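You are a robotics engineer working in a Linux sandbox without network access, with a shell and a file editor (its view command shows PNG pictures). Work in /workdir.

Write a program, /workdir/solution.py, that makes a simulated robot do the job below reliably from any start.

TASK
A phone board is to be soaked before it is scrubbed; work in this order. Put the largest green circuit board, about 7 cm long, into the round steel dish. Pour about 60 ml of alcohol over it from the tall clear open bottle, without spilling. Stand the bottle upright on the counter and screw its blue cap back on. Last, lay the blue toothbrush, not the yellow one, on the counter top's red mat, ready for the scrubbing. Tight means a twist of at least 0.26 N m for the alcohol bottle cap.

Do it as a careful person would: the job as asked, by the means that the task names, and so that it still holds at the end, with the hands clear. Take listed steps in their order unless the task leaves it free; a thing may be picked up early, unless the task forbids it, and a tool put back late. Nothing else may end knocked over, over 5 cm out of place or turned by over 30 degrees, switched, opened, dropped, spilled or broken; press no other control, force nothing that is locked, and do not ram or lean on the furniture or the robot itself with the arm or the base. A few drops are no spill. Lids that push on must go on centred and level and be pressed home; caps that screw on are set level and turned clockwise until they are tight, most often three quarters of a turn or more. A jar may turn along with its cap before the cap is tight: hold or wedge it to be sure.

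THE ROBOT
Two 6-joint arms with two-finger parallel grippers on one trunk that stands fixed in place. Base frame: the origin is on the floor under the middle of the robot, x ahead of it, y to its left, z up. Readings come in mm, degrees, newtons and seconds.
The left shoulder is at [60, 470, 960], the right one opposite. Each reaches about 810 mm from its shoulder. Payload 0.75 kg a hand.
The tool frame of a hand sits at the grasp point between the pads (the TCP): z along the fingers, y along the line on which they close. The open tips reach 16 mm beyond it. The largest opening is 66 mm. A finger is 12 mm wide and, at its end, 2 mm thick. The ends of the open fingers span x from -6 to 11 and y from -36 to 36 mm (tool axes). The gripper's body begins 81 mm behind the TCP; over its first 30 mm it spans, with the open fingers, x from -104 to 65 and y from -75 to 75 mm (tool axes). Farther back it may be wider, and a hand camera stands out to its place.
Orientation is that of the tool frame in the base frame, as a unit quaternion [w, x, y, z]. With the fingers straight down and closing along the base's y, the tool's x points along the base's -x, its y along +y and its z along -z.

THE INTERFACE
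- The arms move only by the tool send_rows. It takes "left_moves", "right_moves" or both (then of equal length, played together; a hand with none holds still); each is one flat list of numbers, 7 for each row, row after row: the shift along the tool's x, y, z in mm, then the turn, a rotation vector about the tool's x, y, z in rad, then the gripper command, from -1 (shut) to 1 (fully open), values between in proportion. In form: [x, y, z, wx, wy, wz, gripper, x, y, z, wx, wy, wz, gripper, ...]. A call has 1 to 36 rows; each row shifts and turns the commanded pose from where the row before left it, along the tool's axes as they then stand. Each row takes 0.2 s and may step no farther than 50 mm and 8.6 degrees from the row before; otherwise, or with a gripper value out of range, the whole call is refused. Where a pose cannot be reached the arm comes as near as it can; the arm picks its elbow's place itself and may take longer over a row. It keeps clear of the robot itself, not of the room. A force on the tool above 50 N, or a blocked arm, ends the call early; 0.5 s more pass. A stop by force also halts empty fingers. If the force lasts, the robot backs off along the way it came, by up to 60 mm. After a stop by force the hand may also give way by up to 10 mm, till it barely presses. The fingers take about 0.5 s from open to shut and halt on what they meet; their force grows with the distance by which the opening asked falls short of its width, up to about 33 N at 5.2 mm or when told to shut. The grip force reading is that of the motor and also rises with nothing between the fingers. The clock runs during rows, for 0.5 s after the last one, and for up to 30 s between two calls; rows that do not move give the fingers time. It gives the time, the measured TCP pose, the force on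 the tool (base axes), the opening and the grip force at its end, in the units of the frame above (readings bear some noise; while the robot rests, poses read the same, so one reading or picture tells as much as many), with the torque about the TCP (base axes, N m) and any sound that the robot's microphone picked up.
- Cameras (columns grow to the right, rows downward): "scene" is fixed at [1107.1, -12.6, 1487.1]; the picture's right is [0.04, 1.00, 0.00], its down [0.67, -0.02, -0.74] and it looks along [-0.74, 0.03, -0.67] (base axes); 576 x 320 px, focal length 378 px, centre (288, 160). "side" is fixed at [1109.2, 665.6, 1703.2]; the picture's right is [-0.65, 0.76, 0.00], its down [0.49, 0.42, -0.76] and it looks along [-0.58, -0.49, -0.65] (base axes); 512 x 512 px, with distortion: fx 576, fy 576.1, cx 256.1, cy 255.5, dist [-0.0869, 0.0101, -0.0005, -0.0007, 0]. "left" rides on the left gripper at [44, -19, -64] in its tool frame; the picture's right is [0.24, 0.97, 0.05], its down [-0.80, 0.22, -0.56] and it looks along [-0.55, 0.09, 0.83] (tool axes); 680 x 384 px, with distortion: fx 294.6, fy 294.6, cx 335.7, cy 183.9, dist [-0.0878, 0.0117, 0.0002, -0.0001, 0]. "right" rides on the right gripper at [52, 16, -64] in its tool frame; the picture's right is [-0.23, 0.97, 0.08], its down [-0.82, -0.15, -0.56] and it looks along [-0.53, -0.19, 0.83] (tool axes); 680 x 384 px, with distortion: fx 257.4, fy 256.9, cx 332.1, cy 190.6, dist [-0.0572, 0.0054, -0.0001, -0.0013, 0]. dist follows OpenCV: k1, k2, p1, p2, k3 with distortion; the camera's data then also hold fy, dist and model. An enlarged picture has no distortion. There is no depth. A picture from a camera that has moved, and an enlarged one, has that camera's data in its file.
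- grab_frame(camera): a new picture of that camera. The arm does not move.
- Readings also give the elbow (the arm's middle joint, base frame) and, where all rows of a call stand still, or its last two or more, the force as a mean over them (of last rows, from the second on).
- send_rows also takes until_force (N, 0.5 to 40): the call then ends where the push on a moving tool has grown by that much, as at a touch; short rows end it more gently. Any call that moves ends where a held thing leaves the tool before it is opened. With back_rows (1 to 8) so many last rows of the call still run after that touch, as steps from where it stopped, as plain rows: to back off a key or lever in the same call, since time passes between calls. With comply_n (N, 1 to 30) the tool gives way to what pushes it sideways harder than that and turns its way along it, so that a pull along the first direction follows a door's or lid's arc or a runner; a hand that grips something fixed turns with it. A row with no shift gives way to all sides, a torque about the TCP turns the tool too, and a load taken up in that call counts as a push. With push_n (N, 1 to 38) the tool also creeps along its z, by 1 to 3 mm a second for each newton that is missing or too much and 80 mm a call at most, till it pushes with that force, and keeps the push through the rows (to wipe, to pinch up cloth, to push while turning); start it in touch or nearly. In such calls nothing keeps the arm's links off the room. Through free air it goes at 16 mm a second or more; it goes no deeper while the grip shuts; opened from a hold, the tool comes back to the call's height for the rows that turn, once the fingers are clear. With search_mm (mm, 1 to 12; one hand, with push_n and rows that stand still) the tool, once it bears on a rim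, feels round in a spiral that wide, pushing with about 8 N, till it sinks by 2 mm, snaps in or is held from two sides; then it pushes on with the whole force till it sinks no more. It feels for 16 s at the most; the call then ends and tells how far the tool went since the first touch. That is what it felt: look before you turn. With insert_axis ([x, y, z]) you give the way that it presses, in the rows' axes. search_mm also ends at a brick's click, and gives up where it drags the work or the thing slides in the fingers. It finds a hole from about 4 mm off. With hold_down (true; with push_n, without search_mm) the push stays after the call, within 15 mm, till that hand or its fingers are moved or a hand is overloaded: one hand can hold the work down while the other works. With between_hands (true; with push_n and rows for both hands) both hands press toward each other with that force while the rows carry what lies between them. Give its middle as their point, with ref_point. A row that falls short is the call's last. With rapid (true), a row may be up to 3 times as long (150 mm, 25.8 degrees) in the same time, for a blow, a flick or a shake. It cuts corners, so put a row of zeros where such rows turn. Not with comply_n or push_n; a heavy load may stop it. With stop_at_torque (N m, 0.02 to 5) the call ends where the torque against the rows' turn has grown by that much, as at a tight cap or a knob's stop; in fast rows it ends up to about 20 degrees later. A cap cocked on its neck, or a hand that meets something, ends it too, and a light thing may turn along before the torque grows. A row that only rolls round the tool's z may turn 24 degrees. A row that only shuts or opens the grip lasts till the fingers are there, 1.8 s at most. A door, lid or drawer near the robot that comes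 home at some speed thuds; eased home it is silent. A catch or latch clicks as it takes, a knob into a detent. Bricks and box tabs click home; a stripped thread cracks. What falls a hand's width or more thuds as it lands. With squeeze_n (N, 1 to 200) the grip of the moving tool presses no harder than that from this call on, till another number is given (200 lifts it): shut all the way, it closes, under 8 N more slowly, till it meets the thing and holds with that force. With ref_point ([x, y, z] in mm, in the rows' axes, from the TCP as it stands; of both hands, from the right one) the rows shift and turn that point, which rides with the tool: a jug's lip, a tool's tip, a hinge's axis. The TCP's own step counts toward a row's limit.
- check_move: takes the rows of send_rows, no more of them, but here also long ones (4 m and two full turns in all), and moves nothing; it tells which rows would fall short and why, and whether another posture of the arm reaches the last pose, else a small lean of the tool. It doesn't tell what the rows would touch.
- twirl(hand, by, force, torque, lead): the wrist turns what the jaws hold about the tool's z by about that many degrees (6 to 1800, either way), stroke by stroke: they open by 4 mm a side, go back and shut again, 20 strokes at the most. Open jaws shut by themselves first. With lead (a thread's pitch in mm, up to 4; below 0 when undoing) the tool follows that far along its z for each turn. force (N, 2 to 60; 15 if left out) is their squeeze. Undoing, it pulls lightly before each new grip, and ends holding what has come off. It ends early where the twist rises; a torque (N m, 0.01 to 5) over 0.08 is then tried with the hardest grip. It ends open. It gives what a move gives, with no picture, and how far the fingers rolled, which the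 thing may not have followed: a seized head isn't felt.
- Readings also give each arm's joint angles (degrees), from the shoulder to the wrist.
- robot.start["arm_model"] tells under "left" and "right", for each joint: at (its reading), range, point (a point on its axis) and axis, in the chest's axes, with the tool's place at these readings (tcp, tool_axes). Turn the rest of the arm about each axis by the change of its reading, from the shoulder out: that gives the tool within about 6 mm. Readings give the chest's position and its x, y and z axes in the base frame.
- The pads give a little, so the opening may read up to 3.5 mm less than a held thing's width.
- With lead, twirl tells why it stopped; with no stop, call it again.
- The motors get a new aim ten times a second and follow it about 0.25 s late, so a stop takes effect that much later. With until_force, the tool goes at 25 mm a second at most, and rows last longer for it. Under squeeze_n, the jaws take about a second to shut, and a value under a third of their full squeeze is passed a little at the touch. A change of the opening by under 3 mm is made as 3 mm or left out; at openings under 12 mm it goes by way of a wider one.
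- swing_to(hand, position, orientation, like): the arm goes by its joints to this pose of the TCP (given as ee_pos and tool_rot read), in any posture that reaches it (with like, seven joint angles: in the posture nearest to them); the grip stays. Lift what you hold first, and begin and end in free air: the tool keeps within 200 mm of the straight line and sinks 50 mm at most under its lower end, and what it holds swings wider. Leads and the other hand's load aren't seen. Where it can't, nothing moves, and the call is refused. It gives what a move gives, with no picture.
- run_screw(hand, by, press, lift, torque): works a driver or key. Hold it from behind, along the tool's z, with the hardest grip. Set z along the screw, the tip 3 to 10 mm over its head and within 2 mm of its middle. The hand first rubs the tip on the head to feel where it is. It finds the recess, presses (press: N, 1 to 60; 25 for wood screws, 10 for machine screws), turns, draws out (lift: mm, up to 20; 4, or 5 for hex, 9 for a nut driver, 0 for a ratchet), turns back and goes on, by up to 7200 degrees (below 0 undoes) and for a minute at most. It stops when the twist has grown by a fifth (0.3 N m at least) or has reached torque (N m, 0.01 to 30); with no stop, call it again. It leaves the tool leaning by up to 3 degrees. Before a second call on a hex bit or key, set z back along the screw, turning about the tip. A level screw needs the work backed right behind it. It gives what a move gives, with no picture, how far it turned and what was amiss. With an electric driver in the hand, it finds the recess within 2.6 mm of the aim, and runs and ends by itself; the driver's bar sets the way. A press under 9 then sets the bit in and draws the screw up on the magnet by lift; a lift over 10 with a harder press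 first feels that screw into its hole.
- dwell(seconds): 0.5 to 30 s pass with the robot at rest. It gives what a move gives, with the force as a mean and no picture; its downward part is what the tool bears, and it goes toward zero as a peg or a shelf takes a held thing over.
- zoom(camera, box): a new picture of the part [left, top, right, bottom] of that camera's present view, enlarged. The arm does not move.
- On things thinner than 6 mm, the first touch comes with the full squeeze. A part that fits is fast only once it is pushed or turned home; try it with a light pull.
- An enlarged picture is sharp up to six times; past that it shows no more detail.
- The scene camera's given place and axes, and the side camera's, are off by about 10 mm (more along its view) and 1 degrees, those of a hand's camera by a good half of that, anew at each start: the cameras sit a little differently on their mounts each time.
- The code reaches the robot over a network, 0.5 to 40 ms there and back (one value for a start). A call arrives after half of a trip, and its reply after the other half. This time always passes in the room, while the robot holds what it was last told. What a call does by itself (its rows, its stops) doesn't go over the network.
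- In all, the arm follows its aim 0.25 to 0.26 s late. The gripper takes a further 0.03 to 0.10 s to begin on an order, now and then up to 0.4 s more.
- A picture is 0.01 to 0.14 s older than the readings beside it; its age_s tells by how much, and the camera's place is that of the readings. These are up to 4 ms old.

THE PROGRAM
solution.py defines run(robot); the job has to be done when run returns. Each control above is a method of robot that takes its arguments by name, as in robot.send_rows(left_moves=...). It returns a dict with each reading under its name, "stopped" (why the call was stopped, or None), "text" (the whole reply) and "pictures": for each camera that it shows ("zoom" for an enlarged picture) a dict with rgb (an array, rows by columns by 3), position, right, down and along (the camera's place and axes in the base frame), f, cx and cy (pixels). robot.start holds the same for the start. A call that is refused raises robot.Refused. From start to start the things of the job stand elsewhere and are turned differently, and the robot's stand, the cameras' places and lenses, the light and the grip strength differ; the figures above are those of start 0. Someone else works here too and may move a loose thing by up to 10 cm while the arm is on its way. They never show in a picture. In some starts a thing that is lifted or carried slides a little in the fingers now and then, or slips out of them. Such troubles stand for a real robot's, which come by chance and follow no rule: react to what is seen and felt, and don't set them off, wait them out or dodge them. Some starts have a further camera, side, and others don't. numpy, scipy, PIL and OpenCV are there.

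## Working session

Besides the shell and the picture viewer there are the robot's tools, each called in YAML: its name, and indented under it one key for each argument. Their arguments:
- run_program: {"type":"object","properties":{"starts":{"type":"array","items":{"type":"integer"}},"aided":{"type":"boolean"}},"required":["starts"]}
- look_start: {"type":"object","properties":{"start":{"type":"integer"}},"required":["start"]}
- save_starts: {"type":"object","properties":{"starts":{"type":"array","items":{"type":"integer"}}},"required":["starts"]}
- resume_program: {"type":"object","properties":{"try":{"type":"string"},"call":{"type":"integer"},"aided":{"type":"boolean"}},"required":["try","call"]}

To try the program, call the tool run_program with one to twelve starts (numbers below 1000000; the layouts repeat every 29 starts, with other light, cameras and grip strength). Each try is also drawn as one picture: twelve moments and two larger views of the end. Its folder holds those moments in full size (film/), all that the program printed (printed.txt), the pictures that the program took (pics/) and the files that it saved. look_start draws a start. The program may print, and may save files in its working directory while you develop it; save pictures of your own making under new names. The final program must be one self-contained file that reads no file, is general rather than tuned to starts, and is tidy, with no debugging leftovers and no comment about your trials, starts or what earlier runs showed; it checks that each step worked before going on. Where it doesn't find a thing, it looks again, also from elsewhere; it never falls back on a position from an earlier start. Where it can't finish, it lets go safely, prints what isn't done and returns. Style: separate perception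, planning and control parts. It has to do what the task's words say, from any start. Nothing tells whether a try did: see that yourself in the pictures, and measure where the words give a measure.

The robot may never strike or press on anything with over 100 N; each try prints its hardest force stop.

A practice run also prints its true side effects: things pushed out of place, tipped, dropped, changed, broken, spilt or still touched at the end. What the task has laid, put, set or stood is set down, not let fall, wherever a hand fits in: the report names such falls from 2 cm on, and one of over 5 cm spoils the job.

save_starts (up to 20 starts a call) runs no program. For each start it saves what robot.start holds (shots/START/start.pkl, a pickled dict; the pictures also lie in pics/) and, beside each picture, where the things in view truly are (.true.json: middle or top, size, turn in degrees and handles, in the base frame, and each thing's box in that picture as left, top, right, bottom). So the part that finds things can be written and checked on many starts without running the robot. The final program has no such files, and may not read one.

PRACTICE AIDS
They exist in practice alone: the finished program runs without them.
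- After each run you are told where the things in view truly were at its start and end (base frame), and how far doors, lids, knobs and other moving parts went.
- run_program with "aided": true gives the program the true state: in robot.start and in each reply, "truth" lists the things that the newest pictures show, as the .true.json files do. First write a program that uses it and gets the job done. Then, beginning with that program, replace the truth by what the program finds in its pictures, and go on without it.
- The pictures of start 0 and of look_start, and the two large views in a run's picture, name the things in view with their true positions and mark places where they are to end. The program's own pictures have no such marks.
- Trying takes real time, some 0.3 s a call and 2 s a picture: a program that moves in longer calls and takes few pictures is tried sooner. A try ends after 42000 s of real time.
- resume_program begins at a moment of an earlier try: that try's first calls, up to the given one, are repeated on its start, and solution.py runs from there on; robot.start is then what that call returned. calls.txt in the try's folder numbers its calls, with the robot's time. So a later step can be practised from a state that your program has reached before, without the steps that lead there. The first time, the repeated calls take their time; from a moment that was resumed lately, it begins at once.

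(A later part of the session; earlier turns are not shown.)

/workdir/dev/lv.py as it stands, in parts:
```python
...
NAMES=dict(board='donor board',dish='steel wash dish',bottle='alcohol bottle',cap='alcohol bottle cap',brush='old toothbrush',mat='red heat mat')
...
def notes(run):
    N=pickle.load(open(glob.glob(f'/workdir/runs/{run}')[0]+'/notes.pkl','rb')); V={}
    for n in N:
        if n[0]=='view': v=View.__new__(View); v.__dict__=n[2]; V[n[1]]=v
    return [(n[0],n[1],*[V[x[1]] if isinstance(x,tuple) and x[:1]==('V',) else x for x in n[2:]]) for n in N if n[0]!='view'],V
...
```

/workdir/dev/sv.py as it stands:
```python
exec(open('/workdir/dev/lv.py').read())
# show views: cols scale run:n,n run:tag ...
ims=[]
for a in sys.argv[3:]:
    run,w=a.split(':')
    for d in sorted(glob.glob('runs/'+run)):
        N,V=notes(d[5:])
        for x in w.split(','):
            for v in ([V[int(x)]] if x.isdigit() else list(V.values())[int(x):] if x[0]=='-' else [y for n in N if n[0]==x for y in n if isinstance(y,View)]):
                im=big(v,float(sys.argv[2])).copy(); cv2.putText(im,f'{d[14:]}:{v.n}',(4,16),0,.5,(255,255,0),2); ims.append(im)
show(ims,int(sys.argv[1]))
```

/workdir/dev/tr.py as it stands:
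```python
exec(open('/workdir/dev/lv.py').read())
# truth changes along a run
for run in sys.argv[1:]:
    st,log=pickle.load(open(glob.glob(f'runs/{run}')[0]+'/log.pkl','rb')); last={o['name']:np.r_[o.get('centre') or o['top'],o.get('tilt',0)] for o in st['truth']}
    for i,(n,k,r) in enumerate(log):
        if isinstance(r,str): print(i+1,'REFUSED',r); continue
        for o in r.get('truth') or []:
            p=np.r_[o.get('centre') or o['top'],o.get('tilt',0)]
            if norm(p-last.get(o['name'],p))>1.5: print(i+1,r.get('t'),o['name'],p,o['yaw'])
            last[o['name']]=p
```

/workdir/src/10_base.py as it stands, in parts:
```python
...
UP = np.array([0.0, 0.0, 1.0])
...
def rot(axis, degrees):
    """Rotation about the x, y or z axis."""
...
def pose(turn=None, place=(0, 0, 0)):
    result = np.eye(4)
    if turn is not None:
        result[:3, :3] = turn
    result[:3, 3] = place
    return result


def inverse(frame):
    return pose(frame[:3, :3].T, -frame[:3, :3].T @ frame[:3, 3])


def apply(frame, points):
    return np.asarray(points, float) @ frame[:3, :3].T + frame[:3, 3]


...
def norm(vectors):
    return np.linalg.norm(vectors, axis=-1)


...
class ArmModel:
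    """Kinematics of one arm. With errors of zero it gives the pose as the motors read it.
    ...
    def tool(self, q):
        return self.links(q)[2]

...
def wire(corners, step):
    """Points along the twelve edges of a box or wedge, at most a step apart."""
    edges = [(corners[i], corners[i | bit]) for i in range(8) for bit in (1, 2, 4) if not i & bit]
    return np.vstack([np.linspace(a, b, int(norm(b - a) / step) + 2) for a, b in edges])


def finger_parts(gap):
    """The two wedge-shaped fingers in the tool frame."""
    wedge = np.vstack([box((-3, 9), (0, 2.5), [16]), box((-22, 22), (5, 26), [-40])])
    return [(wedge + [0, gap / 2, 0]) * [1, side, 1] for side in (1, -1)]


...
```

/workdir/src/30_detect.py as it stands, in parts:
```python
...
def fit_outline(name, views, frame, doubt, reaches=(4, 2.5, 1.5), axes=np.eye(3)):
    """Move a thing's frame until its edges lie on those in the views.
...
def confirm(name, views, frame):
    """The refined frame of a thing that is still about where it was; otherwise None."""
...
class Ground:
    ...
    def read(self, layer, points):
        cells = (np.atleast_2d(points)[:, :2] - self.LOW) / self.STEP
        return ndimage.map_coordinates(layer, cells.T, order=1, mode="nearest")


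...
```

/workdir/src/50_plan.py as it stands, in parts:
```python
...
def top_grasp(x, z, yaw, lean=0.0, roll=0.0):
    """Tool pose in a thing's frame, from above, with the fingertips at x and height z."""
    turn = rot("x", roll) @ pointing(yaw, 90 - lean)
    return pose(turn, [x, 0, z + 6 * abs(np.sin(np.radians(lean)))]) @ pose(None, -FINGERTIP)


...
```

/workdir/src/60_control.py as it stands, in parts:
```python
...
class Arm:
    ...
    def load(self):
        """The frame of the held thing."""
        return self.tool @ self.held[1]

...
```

View /workdir/start0/pics/000_side.png

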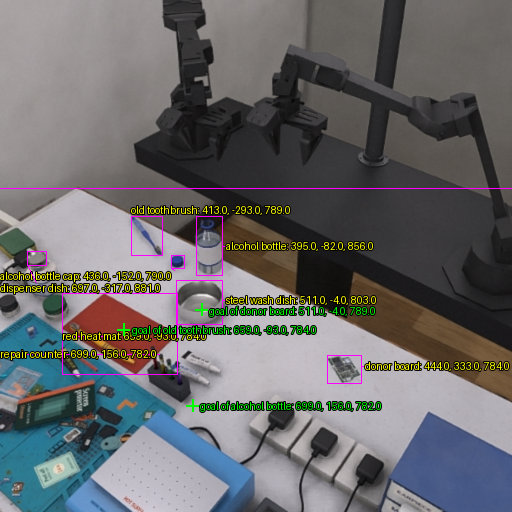

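```bash
cd /workdir && export OMP_NUM_THREADS=1 && cat > tmp/a.py <<'E'
exec(open('/workdir/dev/lv.py').read())
corn=np.array([(34,21.2,0),(34,-5.3,0),(23.5,-21.2,0),(-26.5,-21.2,0),(-31,21.2,0)])
for yaw in (0,180):
  g=pose(None,[0,6.7,0])@top_grasp(-34.5,1,yaw)
  for t in (8,11,14,17,20):
    out=[]
    for fx,fy in ((34,-5),(35,-6),(36,-8),(33,-3)):
        F=pose(rot('y',t),[fx,fy,5])@pose(None,[-34,0,0])
        P=apply(F@g,np.vstack([wire(p,1.5) for p in finger_parts(15)])); P=P[P[:,2]<44]
        out.append((norm(P[:,:2]).max().round(1),norm(apply(F,corn)[:,:2]).max().round(1)))
    print(yaw,t,out,apply(F,[0,0,0])[2]-4)
import collections
C=collections.defaultdict(list)
for f in glob.glob('shots/*/pics/*scene*.true.json'):
    d=json.load(open(f)); d=d if isinstance(d,list) else d.get('things',d)
    for o in d:
        if o['name'] in NAMES.values(): C[o['name']].append((o.get('tilt'),tuple(o['size'])))
for k,v in C.items(): print(k,collections.Counter(v))
E
python tmp/a.py; python dev/tr.py 025_start10 | grep "bottle \[" | head -30; grep -n "fingers bottle\|level\|POURED\|true tilt" runs/025_start10/notes.txt | cut -c1-150
```

```text
0 8 [(47.9, 37.7), (46.5, 38.2), (45.9, 38.8), (49.7, 37.7)] 5.731885432642226
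0 11 [(45.1, 37.7), (43.7, 38.2), (43.1, 38.9), (46.9, 37.7)] 7.487505842802523
0 14 [(42.5, 37.7), (41.1, 38.2), (40.5, 39.0), (44.3, 37.7)] 9.225344450388702
0 17 [(40.1, 37.7), (38.8, 38.2), (38.1, 39.1), (41.9, 37.7)] 10.94063796057305
0 20 [(38.1, 37.7), (36.7, 38.2), (36.1, 39.2), (39.9, 37.7)] 12.628684873072736
180 8 [(50.2, 37.7), (48.8, 38.2), (48.2, 38.8), (52.0, 37.7)] 5.731885432642226
180 11 [(47.0, 37.7), (45.7, 38.2), (45.1, 38.9), (48.8, 37.7)] 7.487505842802523
180 14 [(44.1, 37.7), (42.8, 38.2), (42.1, 39.0), (45.9, 37.7)] 9.225344450388702
180 17 [(41.4, 37.7), (40.1, 38.2), (39.4, 39.1), (43.2, 37.7)] 10.94063796057305
180 20 [(39.1, 37.7), (37.8, 38.2), (37.1, 39.2), (40.9, 37.7)] 12.628684873072736
donor board Counter({(0, (68.0, 43.0, 4.0)): 38, (1, (68.0, 43.0, 4.0)): 2})
steel wash dish Counter({(0, (100.0, 98.0, 42.0)): 40})
alcohol bottle Counter({(0, (58.0, 58.0, 148.0)): 40})
old toothbrush Counter({(0, (184.0, 16.0, 14.0)): 40})
red heat mat Counter({(None, (200.0, 96.0)): 40})
alcohol bottle cap Counter({(0, (30.0, 30.0, 16.0)): 40})
92 172.7 alcohol bottle [502. -98. 859.   0.] 48.0
94 177.4 alcohol bottle [409.  38. 860.   5.] 96.0
102 193.1 alcohol bottle [411.  45. 875.  30.] 95.0
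105 196.9 alcohol bottle [412.  53. 856.  75.] 73.0
108 203.4 alcohol bottle [413.  55. 861.  88.] 62.0
110 208.2 alcohol bottle [412.  55. 858.  74.] 76.0
111 213.1 alcohol bottle [417.  48. 878.  15.] 97.0
120 230.2 alcohol bottle [373. -30. 878.  15.] 97.0
121 231.7 alcohol bottle [378. -31. 877.  15.] 97.0
122 233.3 alcohol bottle [375. -31. 871.  15.] 97.0
123 234.8 alcohol bottle [372. -32. 867.  14.] 97.0
124 236.3 alcohol bottle [371. -30. 862.  14.] 97.0
126 239.0 alcohol bottle [373. -30. 862.  15.] 97.0
128 241.3 alcohol bottle [380. -18. 861.   6.] 90.0
129 244.0 alcohol bottle [384. -21. 859.   0.] 65.0
211 411.1 alcohol bottle [388. -18. 860.   4.] 67.0
212 413.2 alcohol bottle [389. -17. 860.   5.] 67.0
227 427.4 alcohol bottle [390. -15. 860.   5.] 67.0
257 455.8 alcohol bottle [391. -14. 860.   5.] 67.0
289 512.9 alcohol bottle [392. -11. 860.   5.] 67.0
291 516.6 alcohol bottle [392. -13. 860.   4.] 67.0
29:93 172.7 fingers bottle 0.57 [ 6.3 -1.4 -8. ] [-0.   2.3  0.4]
30:95 177.4 fingers bottle 0.51 [10.   2.1 -6.8] [0.  6.7 0. ]
31:97 181.4 level V97 [402.8  21.7 788. ]
33:99 183.4 level V99 [402.8  21.7 788. ]
35:101 189.9 level V101 [402.8  21.7 788. ]
37:103 193.1 fingers bottle 0.55 [ 7.1  3.3 -3.8] [-0.   1.5  1.8]
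39:106 196.9 fingers bottle 0.53 [ 0.1 -0.2 -1.7] [0.  1.5 0.1]
42:108 203.4 true tilt 88 [817.0, 904.0] [413.0, 55.0, 861.0] [406.3  40.7 858.3]
44:112 213.1 fingers bottle 0.57 [-0.1 -0.1 -0.3] [0.  0.  0.1]
45:113 213.1 level V113 [409.5  35.4 796.3]
47:115 219.3 level V115 [409.5  35.4 796.3]
49:117 221.7 level V117 [409.5  35.4 796.3]
51:117 221.7 POURED 157.39 101.54 None 89.14 8.00 [] 
53:119 226.4 fingers bottle 0.57 [-0.5 -0.   0.2] [0.  0.  0.1]
```

```bash
cd /workdir && export OMP_NUM_THREADS=1 && sed -n 22,60p runs/025_start10/notes.txt | cut -c1-150; python dev/sv.py 3 0.8 025_start10:88,93,95,103,112,97
```

```text
82 153.7 in dish V82
82 153.7 busy 0.82
82 153.7 step pour_alcohol 
86 164.1 confirm bottle inf 0.78 [8.9 2.  4.9] 0.00
88 165.9 confirm bottle inf 0.65 [-1.1 -0.3  1.6] 0.00
91 170.6 creep [0.8] [-0.   0.7 -0.4] 0.14
92 172.7 hold bottle 50.70 [73.8 -0.7  8.4]
93 172.7 fingers bottle 0.57 [ 6.3 -1.4 -8. ] [-0.   2.3  0.4]
95 177.4 fingers bottle 0.51 [10.   2.1 -6.8] [0.  6.7 0. ]
97 181.4 level V97 [402.8  21.7 788. ]
97 181.4 wall 0.40 82.60 135.22 0.52 0.15 
99 183.4 level V99 [402.8  21.7 788. ]
99 183.4 wall 0.39 87.80 132.76 1.15 0.60 
101 189.9 level V101 [402.8  21.7 788. ]
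101 189.9 wall 0.70 86.60 157.39 1.64 1.25 
103 193.1 fingers bottle 0.55 [ 7.1  3.3 -3.8] [-0.   1.5  1.8]
104 193.1 confirm dish inf 1.00 [-0.6  0.7  0. ] 0.00
106 196.9 fingers bottle 0.53 [ 0.1 -0.2 -1.7] [0.  1.5 0.1]
107 196.9 confirm dish inf 1.00 [ 2.6 -1.3  0. ] 0.00
108 203.4 top 89.59 89.14 
108 203.4 true tilt 88 [817.0, 904.0] [413.0, 55.0, 861.0] [406.3  40.7 858.3]
109 203.4 pouring V109
112 213.1 fingers bottle 0.57 [-0.1 -0.1 -0.3] [0.  0.  0.1]
113 213.1 level V113 [409.5  35.4 796.3]
113 213.1 wall 0.73 86.00 114.04 0.47 0.22 
115 219.3 level V115 [409.5  35.4 796.3]
115 219.3 wall 0.37 84.40 97.78 0.52 0.19 
117 221.7 level V117 [409.5  35.4 796.3]
117 221.7 wall 0.43 82.80 79.56 0.45 0.19 
117 221.7 POURED 157.39 101.54 None 89.14 8.00 [] 
117 221.7 step stand_bottle 
119 226.4 fingers bottle 0.57 [-0.5 -0.   0.2] [0.  0.  0.1]
119 226.4 stand 35.34
123 234.8 creep [0.8] [-0.6 -0.1 -1. ] 0.22
124 236.3 touch 0 [-1.6  1.1  1.3] 8.50
125 237.7 touch 2 [-0.9  1.3  0.3] 8.70
126 239.0 touch 4 [0.5 1.6 0.5] 9.80
130 244.0 confirm bottle inf 0.20 [ -6.3 -10.8  -7.5] 0.00
136 255.2 locate bottle 2 1.07 0.74 [383.5 -22.3 780.2] 0.00
```

View /workdir/tmp/m.png

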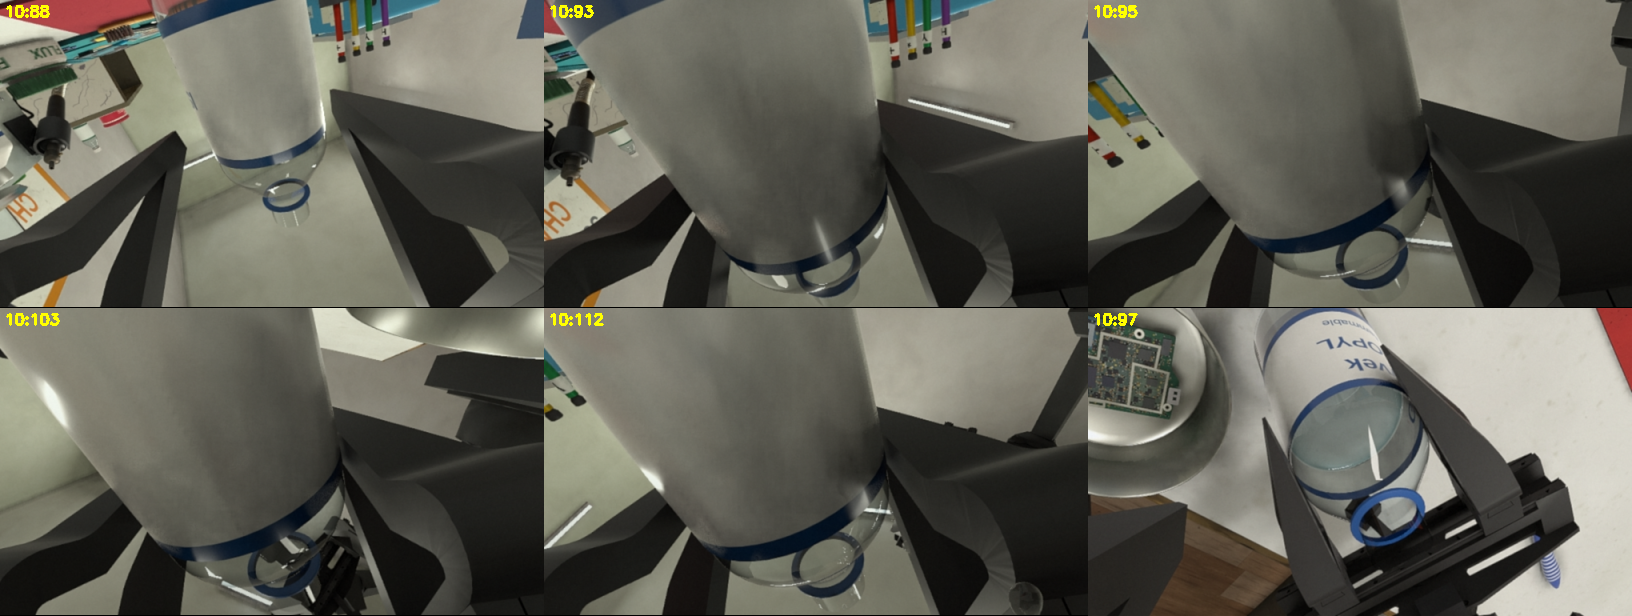

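```bash
cd /workdir && export OMP_NUM_THREADS=1 && cat > tmp/c.py <<'E'
exec(open('/workdir/dev/lv.py').read())
import time
def mk(x): m=ArmModel.__new__(ArmModel); m.__dict__=x; return m
for run in sys.argv[1:]:
    N,V=notes(run); st,log=pickle.load(open(f'runs/{run}/log.pkl','rb'))
    S=pickle.load(open(f'runs/{run}/state_pour_alcohol.pkl','rb')); B=S['scene'][2]['bottle']; M={a['hand']:mk(a['model']) for a in S['arms']}
    B0=B
    for n in [n[1] for n in N if n[0]=='confirm' and n[2]=='bottle'][:2]: B=confirm('bottle',[V[n]],B)
    print(run,(B-B0)[:3,3]); H=None
    for n in [n for n in N if n[0]=='fingers' and n[2]=='bottle'][:6]:
        v=V[n[1]]; tool=M[v.hand].tool(v.q); H=inverse(tool)@B if H is None else H
        T=[o for r in log[:n[1]] for o in (r[2].get('truth') or []) if o['name']=='alcohol bottle'][-1]
        res=[]; t0=time.time()
        for s,p in itertools.product((0,7,14,21),(0,-7,7)):
            F0=tool@pose(rot('y',p))@H@pose(None,[0,0,-s])
            F,sup=fit_outline('bottle',[v],F0,[5,1,5,0.7,6,0.7],(6,3,1.5),tool[:3,:3])
            res.append((round(sup,2),s,p,round(np.degrees(np.arccos(F[2,2])),1),np.round(apply(F,74*UP)-T['centre'])))
        print(' ',n[1],T['tilt'],res[0],'|',*sorted(res,key=lambda r:-r[0])[:3],round(time.time()-t0,1))
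E
python tmp/c.py 025_start10 025_start9 025_start13 025_start7 025_start6
```

```text
025_start10 [-1.01 -1.3  -1.01]
  93 0 (0.88, 0, 0, 0.7, array([-1., -4., -6.])) | (0.88, 0, 0, 0.7, array([-1., -4., -6.])) (0.88, 14, 7, 4.4, array([-4., -4., -9.])) (0.85, 0, -7, 0.6, array([-1., -4., -5.])) 0.3
  95 5 (0.7, 0, 0, 4.0, array([-2., -3., -4.])) | (0.93, 0, -7, 4.3, array([-1., -4., -5.])) (0.93, 7, 0, 4.4, array([-1., -4., -5.])) (0.93, 7, -7, 4.4, array([-1., -4., -5.])) 0.2
  103 30 (0.44, 0, 0, 26.2, array([-5.,  1.,  3.])) | (0.93, 7, 0, 29.7, array([-0., -5., -6.])) (0.93, 7, -7, 29.7, array([-0., -5., -6.])) (0.93, 7, 7, 29.7, array([-0., -5., -6.])) 0.2
  106 75 (0.69, 0, 0, 74.6, array([ 1., -5., -4.])) | (0.83, 7, -7, 75.1, array([ 1., -4., -3.])) (0.81, 7, 0, 75.0, array([ 1., -4., -3.])) (0.81, 7, 7, 75.0, array([ 1., -4., -3.])) 0.2
  112 15 (0.75, 0, 0, 13.8, array([-1., -4., -6.])) | (0.9, 7, 0, 13.7, array([-1., -4., -6.])) (0.9, 7, 7, 13.8, array([-1., -4., -6.])) (0.9, 14, 0, 13.8, array([-1., -4., -6.])) 0.3
  119 15 (0.76, 0, 0, 13.9, array([-0., -4., -6.])) | (0.91, 14, -7, 13.5, array([-1., -4., -7.])) (0.9, 14, 0, 13.9, array([-0., -4., -6.])) (0.89, 0, -7, 13.7, array([-1., -4., -7.])) 0.2
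025_start9 [-0.45 -0.24 -0.33]
  130 0 (0.91, 0, 0, 0.2, array([-7.,  1.,  2.])) | (0.92, 0, -7, 0.2, array([-7.,  1.,  2.])) (0.91, 0, 0, 0.2, array([-7.,  1.,  2.])) (0.62, 0, 7, 7.5, array([-8.,  1.,  0.])) 0.3
  132 2 (0.89, 0, 0, 2.3, array([-8., -0.,  2.])) | (0.89, 0, 0, 2.3, array([-8., -0.,  2.])) (0.89, 0, -7, 2.3, array([-8., -0.,  1.])) (0.57, 7, 7, 5.1, array([-8.,  2.,  0.])) 0.3
  136 30 (0.92, 0, 0, 29.6, array([-8.,  0.,  2.])) | (0.93, 0, -7, 29.5, array([-8.,  0.,  2.])) (0.92, 0, 0, 29.6, array([-8.,  0.,  2.])) (0.46, 0, 7, 36.9, array([-13.,   0.,  -1.])) 0.2
  139 79 (0.94, 0, 0, 78.6, array([-8.,  0.,  3.])) | (0.94, 0, 0, 78.6, array([-8.,  0.,  3.])) (0.94, 0, -7, 78.5, array([-8.,  0.,  3.])) (0.67, 0, 7, 78.4, array([-8.,  0.,  3.])) 0.3
  145 1 (0.86, 0, 0, 1.0, array([-8.,  0.,  2.])) | (0.88, 0, -7, 1.1, array([-8.,  0.,  2.])) (0.86, 0, 0, 1.0, array([-8.,  0.,  2.])) (0.47, 7, 7, 5.0, array([-1.,  2., -3.])) 0.3
  148 1 (0.91, 0, 0, 1.0, array([-8.,  1.,  2.])) | (0.91, 0, 0, 1.0, array([-8.,  1.,  2.])) (0.88, 0, -7, 1.0, array([-8.,  1.,  2.])) (0.48, 0, 7, 7.8, array([-11.,  -0.,  -3.])) 0.3
025_start13 [-0.3   1.24 -0.18]
  94 0 (0.58, 0, 0, 1.2, array([ 2.,  1., -1.])) | (0.58, 0, 0, 1.2, array([ 2.,  1., -1.])) (0.58, 0, -7, 1.1, array([ 3.,  2., -0.])) (0.55, 0, 7, 1.5, array([ 2.,  1., -1.])) 0.2
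  96 1 (0.74, 0, 0, 0.7, array([ 2.,  1., -2.])) | (0.74, 0, 0, 0.7, array([ 2.,  1., -2.])) (0.74, 0, -7, 0.5, array([ 2.,  1., -2.])) (0.68, 0, 7, 0.7, array([ 2.,  1., -2.])) 0.3
  100 29 (0.72, 0, 0, 30.3, array([ 1.,  1., -2.])) | (0.72, 0, 0, 30.3, array([ 1.,  1., -2.])) (0.7, 0, 7, 30.5, array([ 1.,  1., -2.])) (0.66, 0, -7, 30.8, array([ 1.,  1., -2.])) 0.2
  103 75 (0.59, 0, 0, 74.8, array([ 0., -1., -2.])) | (0.67, 0, 7, 75.2, array([ 0., -1., -2.])) (0.62, 0, -7, 74.9, array([ 0., -1., -2.])) (0.59, 0, 0, 74.8, array([ 0., -1., -2.])) 0.2
  109 1 (0.63, 0, 0, 1.2, array([ 1.,  0., -1.])) | (0.71, 0, -7, 1.1, array([ 1.,  0., -1.])) (0.71, 0, 7, 1.1, array([ 1.,  0., -1.])) (0.63, 0, 0, 1.2, array([ 1.,  0., -1.])) 0.3
  112 28 (0.74, 0, 0, 29.1, array([ 1.,  0., -2.])) | (0.74, 0, 0, 29.1, array([ 1.,  0., -2.])) (0.74, 0, 7, 29.8, array([ 1.,  0., -2.])) (0.72, 0, -7, 29.1, array([ 1.,  0., -2.])) 0.3
025_start7 [ 0.95 -1.22  0.25]
  111 0 (0.91, 0, 0, 0.3, array([ 4., -0., -0.])) | (0.91, 0, 0, 0.3, array([ 4., -0., -0.])) (0.91, 0, -7, 0.3, array([ 4., -0., -0.])) (0.91, 0, 7, 0.3, array([ 4., -0., -0.])) 0.2
  137 0 (0.93, 0, 0, 0.3, array([5., 1., 0.])) | (0.93, 0, 0, 0.3, array([5., 1., 0.])) (0.93, 0, -7, 0.3, array([5., 1., 0.])) (0.93, 0, 7, 0.3, array([5., 1., 0.])) 0.3
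  140 1 (0.91, 0, 0, 0.7, array([4., 1., 0.])) | (0.91, 0, 0, 0.7, array([4., 1., 0.])) (0.91, 0, -7, 0.7, array([4., 1., 0.])) (0.91, 0, 7, 0.7, array([4., 1., 0.])) 0.3
  144 29 (0.92, 0, 0, 29.3, array([ 4.,  1., -0.])) | (0.92, 0, 0, 29.3, array([ 4.,  1., -0.])) (0.92, 0, -7, 29.3, array([ 4.,  1., -0.])) (0.63, 0, 7, 36.1, array([ 2.,  3., -2.])) 0.3
  147 77 (0.9, 0, 0, 77.0, array([4., 1., 1.])) | (0.9, 0, 0, 77.0, array([4., 1., 1.])) (0.9, 0, -7, 77.0, array([4., 1., 1.])) (0.9, 0, 7, 77.0, array([4., 1., 1.])) 0.3
  153 1 (0.92, 0, 0, 1.0, array([4., 0., 0.])) | (0.92, 0, 0, 1.0, array([4., 0., 0.])) (0.92, 0, 7, 1.0, array([4., 0., 0.])) (0.91, 0, -7, 1.0, array([4., 0., 0.])) 0.2
025_start6 [ 0.11 -0.18  0.26]
  98 0 (0.9, 0, 0, 0.5, array([ 1., -0., -1.])) | (0.9, 0, 0, 0.5, array([ 1., -0., -1.])) (0.88, 0, -7, 0.3, array([ 1., -0., -1.])) (0.88, 0, 7, 0.4, array([ 1., -0., -1.])) 0.2
  100 1 (0.95, 0, 0, 0.6, array([ 2.,  0., -1.])) | (0.95, 0, 0, 0.6, array([ 2.,  0., -1.])) (0.95, 0, -7, 0.7, array([ 2.,  0., -1.])) (0.95, 0, 7, 0.7, array([ 2.,  0., -1.])) 0.2
  104 31 (0.86, 0, 0, 31.0, array([ 1., -1., -1.])) | (0.9, 7, 7, 31.1, array([ 1., -1., -1.])) (0.89, 0, -7, 30.8, array([ 1., -1., -1.])) (0.89, 7, 0, 30.8, array([ 1., -1., -1.])) 0.2
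  107 77 (0.87, 0, 0, 77.3, array([ 2., -1., -0.])) | (0.87, 0, 0, 77.3, array([ 2., -1., -0.])) (0.87, 0, 7, 77.3, array([ 2., -1., -0.])) (0.86, 0, -7, 77.2, array([ 2., -1., -0.])) 0.2
  113 0 (0.94, 0, 0, 0.1, array([ 1.,  0., -1.])) | (0.95, 7, 7, 0.3, array([ 1.,  0., -1.])) (0.94, 0, 0, 0.1, array([ 1.,  0., -1.])) (0.94, 0, 7, 0.1, array([ 1.,  0., -1.])) 0.2
  116 0 (0.94, 0, 0, 0.1, array([ 1., -0., -1.])) | (0.95, 7, 7, 0.3, array([ 1., -0., -1.])) (0.94, 0, 0, 0.1, array([ 1., -0., -1.])) (0.94, 0, -7, 0.1, array([ 1., -0., -1.])) 0.2
```

```bash
cd /workdir && export OMP_NUM_THREADS=1 && sed -n '/screw_cap_on/,$p' runs/025_start6/notes.txt | cut -c1-170 | head -40; python dev/tr.py 025_start6 | grep "bottle \[" | tail -8;  python dev/tr.py 025_start7 | head -12; sed -n '8,60p' runs/025_start7/notes.txt | cut -c1-170
```

```text
126 232.3 step screw_cap_on 
130 242.4 confirm bottle inf 0.92 [-2.  -2.  -0.2] 0.00
132 244.0 confirm bottle inf 0.89 [ 0.1  0.6 -0.2] 0.00
135 248.7 creep [0.9] [ 0.8 -0.1  0.7] 0.23
136 250.7 hold bottle 53.00 [71.7 -1.   8.1]
139 254.8 confirm cap inf 1.00 [0.4 1.  0. ] 0.00
142 258.2 confirm cap inf 1.00 [-0.2  0.1  0. ] 0.00
145 262.9 creep [0.6] [-0.1  0.6  0.2] 0.17
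146 265.5 hold cap 28.50 [ 0.5 -0.9 17.5]
150 275.8 fingers cap 1.00 [-1.1 -1.   0.6] [-0.1 -3.8 -0. ]
151 275.8 neck 0.88 [-0.5 -1.3  0. ]
154 280.6 creep [0.9] [ 0.3 -0.4  1.5] 0.32
155 280.6 neck 0.67 [-0.1  0.1  0. ]
158 285.3 creep [0.5] [-0.1  0.1 -1. ] 0.18
159 287.3 roll 0 -160.10 [408.3 -57.  950. ] 28.20 -0.01 None
159 287.3 seated 147.11 [0.1 0.5]
160 302.5 roll 0 -160.60 [407.6 -58.2 940.5] 28.00 0.04 stopped in row 3 (right hand): it sank and bears again, or is held from two sides; the commanded pose is now the m
160 302.5 seated 137.67 [-0.5 -0.5]
161 310.6 roll 320.60 159.80 [409.2 -57.  940.6] 28.00 0.03 None
162 313.0 roll 0 159.90 [409.4 -57.1 940.6] 43.00 0.02 None
163 316.8 roll -180 -19.80 [407.7 -58.2 934.3] 43.00 -0.02 None
164 318.7 roll 0 -19.90 [408.  -58.4 934.3] 28.00 0.00 None
165 323.1 roll 179.90 159.40 [409.1 -56.8 932.4] 28.00 0.03 None
166 325.0 roll 0 159.40 [409.2 -56.9 932.4] 43.00 0.03 None
167 328.8 roll -180 -19.70 [408.  -57.7 924.5] 43.00 -0.05 None
168 330.7 roll 0 -19.90 [408.1 -57.8 924.5] 27.20 -0.10 None
169 331.6 roll 179.90 -17.50 [408.2 -56.9 926. ] 26.50 -0.26 stopped in row 2 (right hand): the torque grew by the amount asked; the commanded pose is now the measured on
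170 332.6 roll 1 -18.40 [408.2 -57.  926. ] 26.20 0.01 None
171 333.5 roll 1 -17.90 [408.2 -57.  926. ] 26.20 0.12 None
172 334.5 roll 1 -17.00 [407.2 -57.6 926.2] 26.20 0.11 None
173 335.4 roll 1 -15.90 [407.2 -57.6 926.2] 26.20 0.12 None
174 336.4 roll 1 -14.90 [407.2 -57.7 926.2] 26.20 0.10 None
175 337.3 roll 1 -13.90 [407.3 -57.7 926.2] 26.20 0.12 None
176 338.3 roll 1 -13.00 [407.3 -57.7 926.2] 26.20 0.10 None
177 339.2 roll 1 -12.00 [407.3 -57.7 926.2] 26.20 0.12 None
178 340.2 roll 1 -10.80 [407.3 -57.7 926.2] 26.20 0.14 None
179 341.1 roll 1 -9.70 [407.3 -57.7 926.2] 26.20 0.12 None
180 342.1 roll 1 -8.60 [407.3 -57.7 926.2] 26.20 0.14 None
181 343.0 roll 1 -7.80 [407.3 -57.7 926.2] 26.20 0.18 None
182 344.0 roll 1 -6.50 [407.4 -57.8 926.2] 26.20 0.11 None
272 494.8 alcohol bottle [412. -60. 907.   3.] -177.0
275 498.5 alcohol bottle [412. -59. 900.   3.] -177.0
278 500.2 alcohol bottle [414. -58. 896.   3.] -177.0
282 505.0 alcohol bottle [413. -57. 890.   3.] -177.0
285 509.6 alcohol bottle [414. -57. 890.   3.] -177.0
287 512.7 alcohol bottle [415. -56. 890.   3.] -177.0
294 523.8 alcohol bottle [412. -57. 888.   3.] -177.0
296 538.1 alcohol bottle [415. -54. 884.   3.] -177.0
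58 121.0 donor board [377. 387. 780.   0.] -33.0
85 164.6 donor board [377. 387. 805.   0.] -31.0
87 168.4 donor board [439. 198. 849.   1.] -70.0
90 170.1 donor board [442. 202. 828.   0.] -70.0
91 171.6 donor board [440. 201. 805.   0.] -70.0
92 173.1 donor board [438. 198. 796.   1.] -70.0
93 174.8 donor board [438. 197. 784.   0.] -70.0
112 207.0 alcohol bottle [406. -44. 852.   0.] 140.0
138 259.8 alcohol bottle [370. 265. 864.   1.] 140.0
143 270.0 alcohol bottle [373. 263. 871.  29.] 141.0
146 273.9 alcohol bottle [373. 264. 847.  77.] 157.0
149 280.5 alcohol bottle [374. 262. 853.  90.] -131.0
52 91.2 step put_board_in_dish 
56 117.1 confirm board 0.46 0.96 [ 1.  -0.2  0. ] 0.08
59 121.0 confirm board 0.02 0.00 [12. -6.  0.] 179.92
65 131.1 locate board 2 0.85 1.00 [379.  387.8 778.3] -36.00
66 135.4 TROUBLE the board was moved
74 148.1 confirm board 0.45 0.97 [0.7 0.4 0. ] 3.07
77 152.0 confirm board 0.48 0.96 [ 0.6 -0.1  0. ] 0.08
80 157.4 creep [0.9] [ 0.8  0.3 -0.1] 0.45
81 158.7 touch 0 [0.  0.7 1.1] 10.50
82 160.0 touch 2 [0.2 0.7 1. ] 16.10
84 162.7 hold board 31.90 [-2.1 -0.5 18. ]
86 164.6 fingers board 0.91 [ 0.9 -1.  -1.4] [-0.2  0.7 -1.5]
88 168.4 confirm dish inf 1.00 [ 0.7 -0.4  0. ] 0.00
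89 168.4 fingers board 0.83 [0.  0.2 0.6] [-0.1 -0.2 -0.2]
92 173.1 creep [0.8] [0.5 0.6 0.5] 0.08
93 174.8 touch 0 [ 0.9 -0.9  2.4] 12.80
94 176.1 touch 2 [ 0.9 -1.   2.4] 15.20
100 184.7 confirm dish inf 1.00 [ 0.9 -0.7  0. ] 0.00
100 184.7 in dish V100
100 184.7 busy 0.84
100 184.7 step pour_alcohol 
104 195.4 confirm bottle inf 0.91 [ 1.6 -2.7  2.6] 0.00
106 196.9 confirm bottle inf 0.78 [-0.2  0.2 -0. ] 0.00
109 201.6 creep [0.7] [-0.1  0.7  0.3] 0.21
110 203.5 hold bottle 53.70 [59.1  0.1 20.6]
111 203.5 fingers bottle 0.84 [ 0.5  0.5 -0.7] [-0.   0.6  0. ]
112 207.0 TROUBLE the left arm stopped: stopped in row 7 (left hand): the held thing left the tool; the commanded pose is now the measured one
125 230.7 locate bottle 2 0.87 0.77 [409.8 -43.5 778.3] 0.00
130 243.2 confirm bottle inf 0.95 [ 1.  -2.   2.5] 0.00
132 244.7 confirm bottle inf 0.83 [-0.3  0.3  0.1] 0.00
135 249.5 creep [0.5] [0.3 0.3 0.3] 0.18
136 251.4 hold bottle 52.90 [59.4  0.2 19.7]
137 251.4 fingers bottle 0.86 [ 0.8  0.5 -1. ] [-0.   0.7  0. ]
140 260.7 fingers bottle 0.85 [-0.1  0.3 -0.1] [ 0.  -0.2 -0. ]
142 266.8 level V142 [374.8 264.8 792.6]
142 266.8 wall 0.94 86.00 142.61 1.08 0.90 
144 270.0 fingers bottle 0.86 [ 0.3 -0.2 -0.1] [-0.   0.1  0. ]
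145 270.0 confirm dish inf 0.95 [0.8 0.9 0. ] 0.00
147 273.9 fingers bottle 0.86 [ 0.1  0.3 -0.2] [ 0.   0.3 -0.1]
148 273.9 confirm dish inf 0.95 [0.7 1.  0. ] 0.00
149 280.5 top 91.21 91.21 
149 280.5 true tilt 90 [821.0, 885.0] [374.0, 262.0, 853.0] [379.6 262.2 852.9]
150 280.5 pouring V150
153 290.4 fingers bottle 0.89 [-0.4 -0.4  0.3] [-0.  -0.4  0.1]
154 290.4 level V154 [374.9 265.2 794.2]
154 290.4 wall 0.94 85.80 86.45 0.92 0.67 
154 290.4 POURED 142.61 82.43 86.45 91.21 8.00 [] 
154 290.4 step stand_bottle 
156 296.7 fingers bottle 0.86 [-0. -0. -0.] [-0. -0.  0.]
156 296.7 stand 20.95
161 310.3 creep [1.0] [-0.8  0.3 -0.9] 0.06
162 311.8 touch 0 [0.3 0.2 2.6] 9.10
163 313.1 touch 2 [ 0.9 -1.   2.8] 9.10
```

```bash
cd /workdir && export OMP_NUM_THREADS=1 && grep "confirm\|TEST" runs/032_start8/notes.txt | cut -c1-100; cat > tmp/a.py <<'E'
exec(open('/workdir/dev/lv.py').read())
st,log=pickle.load(open('runs/025_start7/log.pkl','rb'))
for i in range(109,120):
    n,k,r=log[i]; print(i+1,n,r.get('t'),r.get('left_ee_pos'),r.get('left_finger_gap'),r.get('left_finger_force'),r.get('stopped'),[o['centre'] for o in r.get('truth') or [] if o['name']=='alcohol bottle'])
print('\n'.join(l[:200] for l in log[111][2]['text'].split('\n') if not l.startswith(('left','right','chest','truth'))))
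E
python tmp/a.py
```

```text
4 96.8 confirm board 0.06 1.00 [-3.3  5.4  0. ] 0.82
17 115.7 TEST -33.50 7 17 12 0 0 0 0 | 0 1.40 shut 0.0 [ 0. 11.  0.] -1/0 | up 0.0 [ 0. 11.  0.] -1/
22 120.9 confirm board 0.17 0.96 [-2.5  5.1  0. ] 0.63
32 135.3 TEST -32 7 17 12 0 0 0 0 | 0 0.80 shut 7.9 [-0.  3.  0.] -2/0 | LOST 0.0 [-0.  2.  0.] -2/0
38 141.2 confirm board 0.20 0.97 [-2.4  5.8  0. ] 0.42
52 161.2 TEST -31 7 17 12 0 0 0 0 | 0 -0.90 shut 7.9 [1. 2. 0.] 0/0 | up 7.9 [1. 3. 9.] 0/0 | wait 7
57 166.5 confirm board 0.04 0.96 [-2.7  5.4  0. ] 1.41
70 185.5 TEST -35 7 17 12 0 0 0 0 | 0 1.80 shut 0.0 [0. 9. 0.] 0/0 | up 0.0 [0. 9. 0.] 0/0 | wait 0.
75 190.7 confirm board 0.04 0.95 [-2.8  5.6  0. ] 0.35
89 211.0 TEST -36.50 7 17 12 0 0 0 0 | 0 -0.50 shut 7.9 [1. 3. 0.] -4/0 | up 7.9 [ 0.  5. 10.] -4/0 
94 216.0 confirm board 0.02 0.73 [-1.3 14.9  0. ] 0.24
108 236.0 TEST -38 7 17 12 0 0 0 0 | 0 -0.80 shut 7.9 [0. 0. 0.] -3/0 | up 7.9 [-0.  2.  9.] -3/0 | 
113 241.4 confirm board 0.19 0.94 [-2.4  6.2  0. ] 0.76
126 260.3 TEST -33.50 7 17 12 12 0 0 0 | 0 0.90 shut 0.0 [-0.  6.  3.] 1/6 | up 0.0 [-0.  6.  0.] 1/
132 267.8 confirm board -0.01 0.67 [-1.3 13.5  0. ] 1.58
145 286.6 TEST -33.50 7 17 12 -20 0 0 0 | 0 0.50 shut 0.0 [-2.  5.  0.] -1/0 | up 0.0 [-2.  5.  0.] 
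110 send_rows 203.5 [407.6, -13.7, 844.4] 53.7 21.4 None [[406.0, -7.0, 853.0]]
111 grab_frame None None None None None [[406.0, -7.0, 853.0]]
112 send_rows 207.0 [404.8, 3.2, 907.0] 0.0 12.1 stopped in row 7 (left hand): the held thing left the tool; the commanded pose is now the measured one [[406.0, -44.0, 852.0]]
113 dwell 208.5 [404.8, 3.2, 907.0] 0.0 12.9 None [[406.0, -44.0, 852.0]]
114 send_rows 210.6 [404.8, 3.2, 907.0] 0.0 13.3 None [[406.0, -44.0, 852.0]]
115 swing_to 211.3 [404.8, 3.2, 907.0] 0.0 12.3 None [[406.0, -44.0, 852.0]]
116 dwell 212.8 [404.8, 3.2, 907.0] 0.0 12.4 None [[406.0, -44.0, 852.0]]
117 send_rows 214.4 [404.8, 3.2, 907.1] 65.9 0.1 None [[406.0, -44.0, 852.0]]
118 send_rows 217.1 [396.9, 72.6, 913.9] 65.9 0.0 None [[406.0, -44.0, 852.0]]
119 swing_to 217.8 [396.8, 72.7, 914.0] 65.9 0.1 None [[406.0, -44.0, 852.0]]
120 send_rows 218.9 [396.6, 72.7, 913.8] 65.9 0.1 None [[406.0, -44.0, 852.0]]
t: 207.0
stopped in row 7 (left hand): the held thing left the tool; the commanded pose is now the measured one
```

```bash
cd /workdir && cat dev/mkscene.py dev/p10.py dev/p11.py; ls tmp | head -50; ls -la tmp/*.pkl
```

```text
exec(open('/workdir/dev/lv.py').read()); sys.path.insert(0,'dev'); from common import truth
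_,_,g=pickle.load(open('tmp/scene21.pkl','rb'))
def fr(o,z): return pose(rot('z',o['yaw']),[*(o.get('centre') or o['top'])[:2],z])
C0=fr(truth(21)['repair counter'],0); cells=grid(Ground.LOW,Ground.HIGH,4)
for s in range(29):
    T=truth(s); z=T['repair counter']['top'][2]; M=C0@inverse(fr(T['repair counter'],0)); p=(cells@M[:2,:2].T+M[:2,3]-Ground.LOW)/4
    pickle.dump((z,{n:fr(T[N],z) for n,N in NAMES.items()},{k:ndimage.map_coordinates(v,np.moveaxis(p,-1,0),order=1,mode='nearest') for k,v in g.items()}),open(f'tmp/syn{s}.pkl','wb'))
exec(open('/workdir/dev/lv.py').read())
import time
class Fake:
    def __init__(s,st): s.start=st
def setup(r):
    st=pickle.load(open(f'shots/{r}/start.pkl','rb')); z,th,g=pickle.load(open(f'tmp/syn{r}.pkl','rb')); G=Ground.__new__(Ground); G.__dict__=g
    L,R=Arm(Fake(st),'left'),Arm(Fake(st),'right'); L.other=R; R.other=L
    for a in (L,R): a.q=a.goal=a.model.postures(mirrored(a.hand,*REST))[0]
    S=Scene(z,G,th); return L,R,S,Planner(S)
def T(n,f):
    t=time.time(); x=f(); c=getattr(x,"cost",x is not None); t=time.time()-t; print("" if c is True else f"{n}:{c:.0f} ",f"({n} {t:.0f}s) " if t>1.5 else "",end="",sep=""); return x
def note(*a):
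    if a[0]=='stand': print('%.0f'%a[1],end=' ')
if __name__=='__main__':
  for r in sys.argv[1:]:
    L,R,S,P=setup(r); print(r,end=' '); rest=R.q
    c=T('board',lambda:P.pick(L,'board')); T('rt',lambda:P.route(L,c.q)); S.things.pop('board')
    T('van',lambda:P.vantage(R,S.things['bottle'][:3,3]+70*UP,48,230))
    A=R; c=T('take',lambda:P.take_bottle(R))
    if c.cost>20:
        d=T('takeL',lambda:P.take_bottle(L))
        if d.cost<c.cost: c=d; A=L
    if c.q is not None:
        T('rt',lambda:P.route(A,c.q)); g=inverse(S.things.pop('bottle'))@c.tool; A.q=A.goal=trace(A.model,c.q,[c.tool])[-1]
        f=T('pour',lambda:P.pour(A,A.q,g)); A.q=A.goal=P.carry(A,A.q,g,f(0))[-1]; print(int(A.q[4]),int(g[2,3]),int(heading(c.tool[:3,2])),int(heading(A.tool[:3,2])),int(heading(f(90)[:3,2])),end=' ')
        p=T('stand',lambda:P.stand(A,g,R))
        if p: S.things['bottle']=A.model.tool(p[-1])@inverse(g); print(S.things['bottle'][:2,3].round(),end=' ')
    R.q=R.goal=rest
    T('cap',lambda:P.pick(R,'cap')); S.things.pop('cap'); c=T('brush',lambda:P.pick(R,'brush')); print()
exec(open('/workdir/dev/lv.py').read())
for r in sys.argv[1:]:
    V,T,M=calviews('008_start'+r); o=T['donor board']; z=rough_counter_height(np.load(f'runs/008_start{r}/X.npy')); c=np.array(o['centre'][:2])
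    print(r,[round(float(search('board',V,z,c-20,c+20,o['yaw']+d+np.arange(-6,7,3))[1]),2) for d in (0,180)],end='; ')
a
a.py
a.txt
b
b.py
b.txt
c.py
e.py
m.png
m1.png
scene0.pkl
scene1.pkl
scene12.pkl
scene14.pkl
scene17.pkl
scene19.pkl
scene20.pkl
scene21.pkl
scene4.pkl
scene5.pkl
scene7.pkl
scene8.pkl
syn0.pkl
syn1.pkl
syn10.pkl
syn11.pkl
syn12.pkl
syn13.pkl
syn14.pkl
syn15.pkl
syn16.pkl
syn17.pkl
syn18.pkl
syn19.pkl
syn2.pkl
syn20.pkl
syn21.pkl
syn22.pkl
syn23.pkl
syn24.pkl
syn25.pkl
syn26.pkl
syn27.pkl
syn28.pkl
syn3.pkl
syn4.pkl
syn5.pkl
syn6.pkl
syn7.pkl
syn8.pkl
-rw-r--r-- 1 agent agent 844485 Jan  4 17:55 tmp/scene0.pkl
-rw-r--r-- 1 agent agent 844485 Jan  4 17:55 tmp/scene1.pkl
-rw-r--r-- 1 agent agent 844485 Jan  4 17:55 tmp/scene12.pkl
-rw-r--r-- 1 agent agent 844485 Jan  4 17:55 tmp/scene14.pkl
-rw-r--r-- 1 agent agent 844485 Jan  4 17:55 tmp/scene17.pkl
-rw-r--r-- 1 agent agent 844485 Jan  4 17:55 tmp/scene19.pkl
-rw-r--r-- 1 agent agent 844485 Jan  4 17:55 tmp/scene20.pkl
-rw-r--r-- 1 agent agent 844485 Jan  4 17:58 tmp/scene21.pkl
-rw-r--r-- 1 agent agent 844485 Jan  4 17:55 tmp/scene4.pkl
-rw-r--r-- 1 agent agent 844485 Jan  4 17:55 tmp/scene5.pkl
-rw-r--r-- 1 agent agent 844485 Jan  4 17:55 tmp/scene7.pkl
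-rw-r--r-- 1 agent agent 844485 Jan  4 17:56 tmp/scene8.pkl
-rw-r--r-- 1 agent agent 844464 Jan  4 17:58 tmp/syn0.pkl
-rw-r--r-- 1 agent agent 844464 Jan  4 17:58 tmp/syn1.pkl
-rw-r--r-- 1 agent agent 844464 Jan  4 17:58 tmp/syn10.pkl
-rw-r--r-- 1 agent agent 844464 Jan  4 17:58 tmp/syn11.pkl
-rw-r--r-- 1 agent agent 844464 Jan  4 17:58 tmp/syn12.pkl
-rw-r--r-- 1 agent agent 844464 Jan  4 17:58 tmp/syn13.pkl
-rw-r--r-- 1 agent agent 844464 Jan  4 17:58 tmp/syn14.pkl
-rw-r--r-- 1 agent agent 844464 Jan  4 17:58 tmp/syn15.pkl
-rw-r--r-- 1 agent agent 844464 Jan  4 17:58 tmp/syn16.pkl
-rw-r--r-- 1 agent agent 844464 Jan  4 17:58 tmp/syn17.pkl
-rw-r--r-- 1 agent agent 844464 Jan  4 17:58 tmp/syn18.pkl
-rw-r--r-- 1 agent agent 844464 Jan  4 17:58 tmp/syn19.pkl
-rw-r--r-- 1 agent agent 844464 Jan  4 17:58 tmp/syn2.pkl
-rw-r--r-- 1 agent agent 844464 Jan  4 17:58 tmp/syn20.pkl
-rw-r--r-- 1 agent agent 844464 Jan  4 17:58 tmp/syn21.pkl
-rw-r--r-- 1 agent agent 844464 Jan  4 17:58 tmp/syn22.pkl
-rw-r--r-- 1 agent agent 844464 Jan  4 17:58 tmp/syn23.pkl
-rw-r--r-- 1 agent agent 844464 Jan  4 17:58 tmp/syn24.pkl
-rw-r--r-- 1 agent agent 844464 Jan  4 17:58 tmp/syn25.pkl
-rw-r--r-- 1 agent agent 844464 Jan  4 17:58 tmp/syn26.pkl
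-rw-r--r-- 1 agent agent 844464 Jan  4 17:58 tmp/syn27.pkl
-rw-r--r-- 1 agent agent 844464 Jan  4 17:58 tmp/syn28.pkl
-rw-r--r-- 1 agent agent 844464 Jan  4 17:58 tmp/syn3.pkl
-rw-r--r-- 1 agent agent 844464 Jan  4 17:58 tmp/syn4.pkl
-rw-r--r-- 1 agent agent 844464 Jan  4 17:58 tmp/syn5.pkl
-rw-r--r-- 1 agent agent 844464 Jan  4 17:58 tmp/syn6.pkl
-rw-r--r-- 1 agent agent 844464 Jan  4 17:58 tmp/syn7.pkl
-rw-r--r-- 1 agent agent 844464 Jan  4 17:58 tmp/syn8.pkl
-rw-r--r-- 1 agent agent 844464 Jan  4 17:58 tmp/syn9.pkl
```

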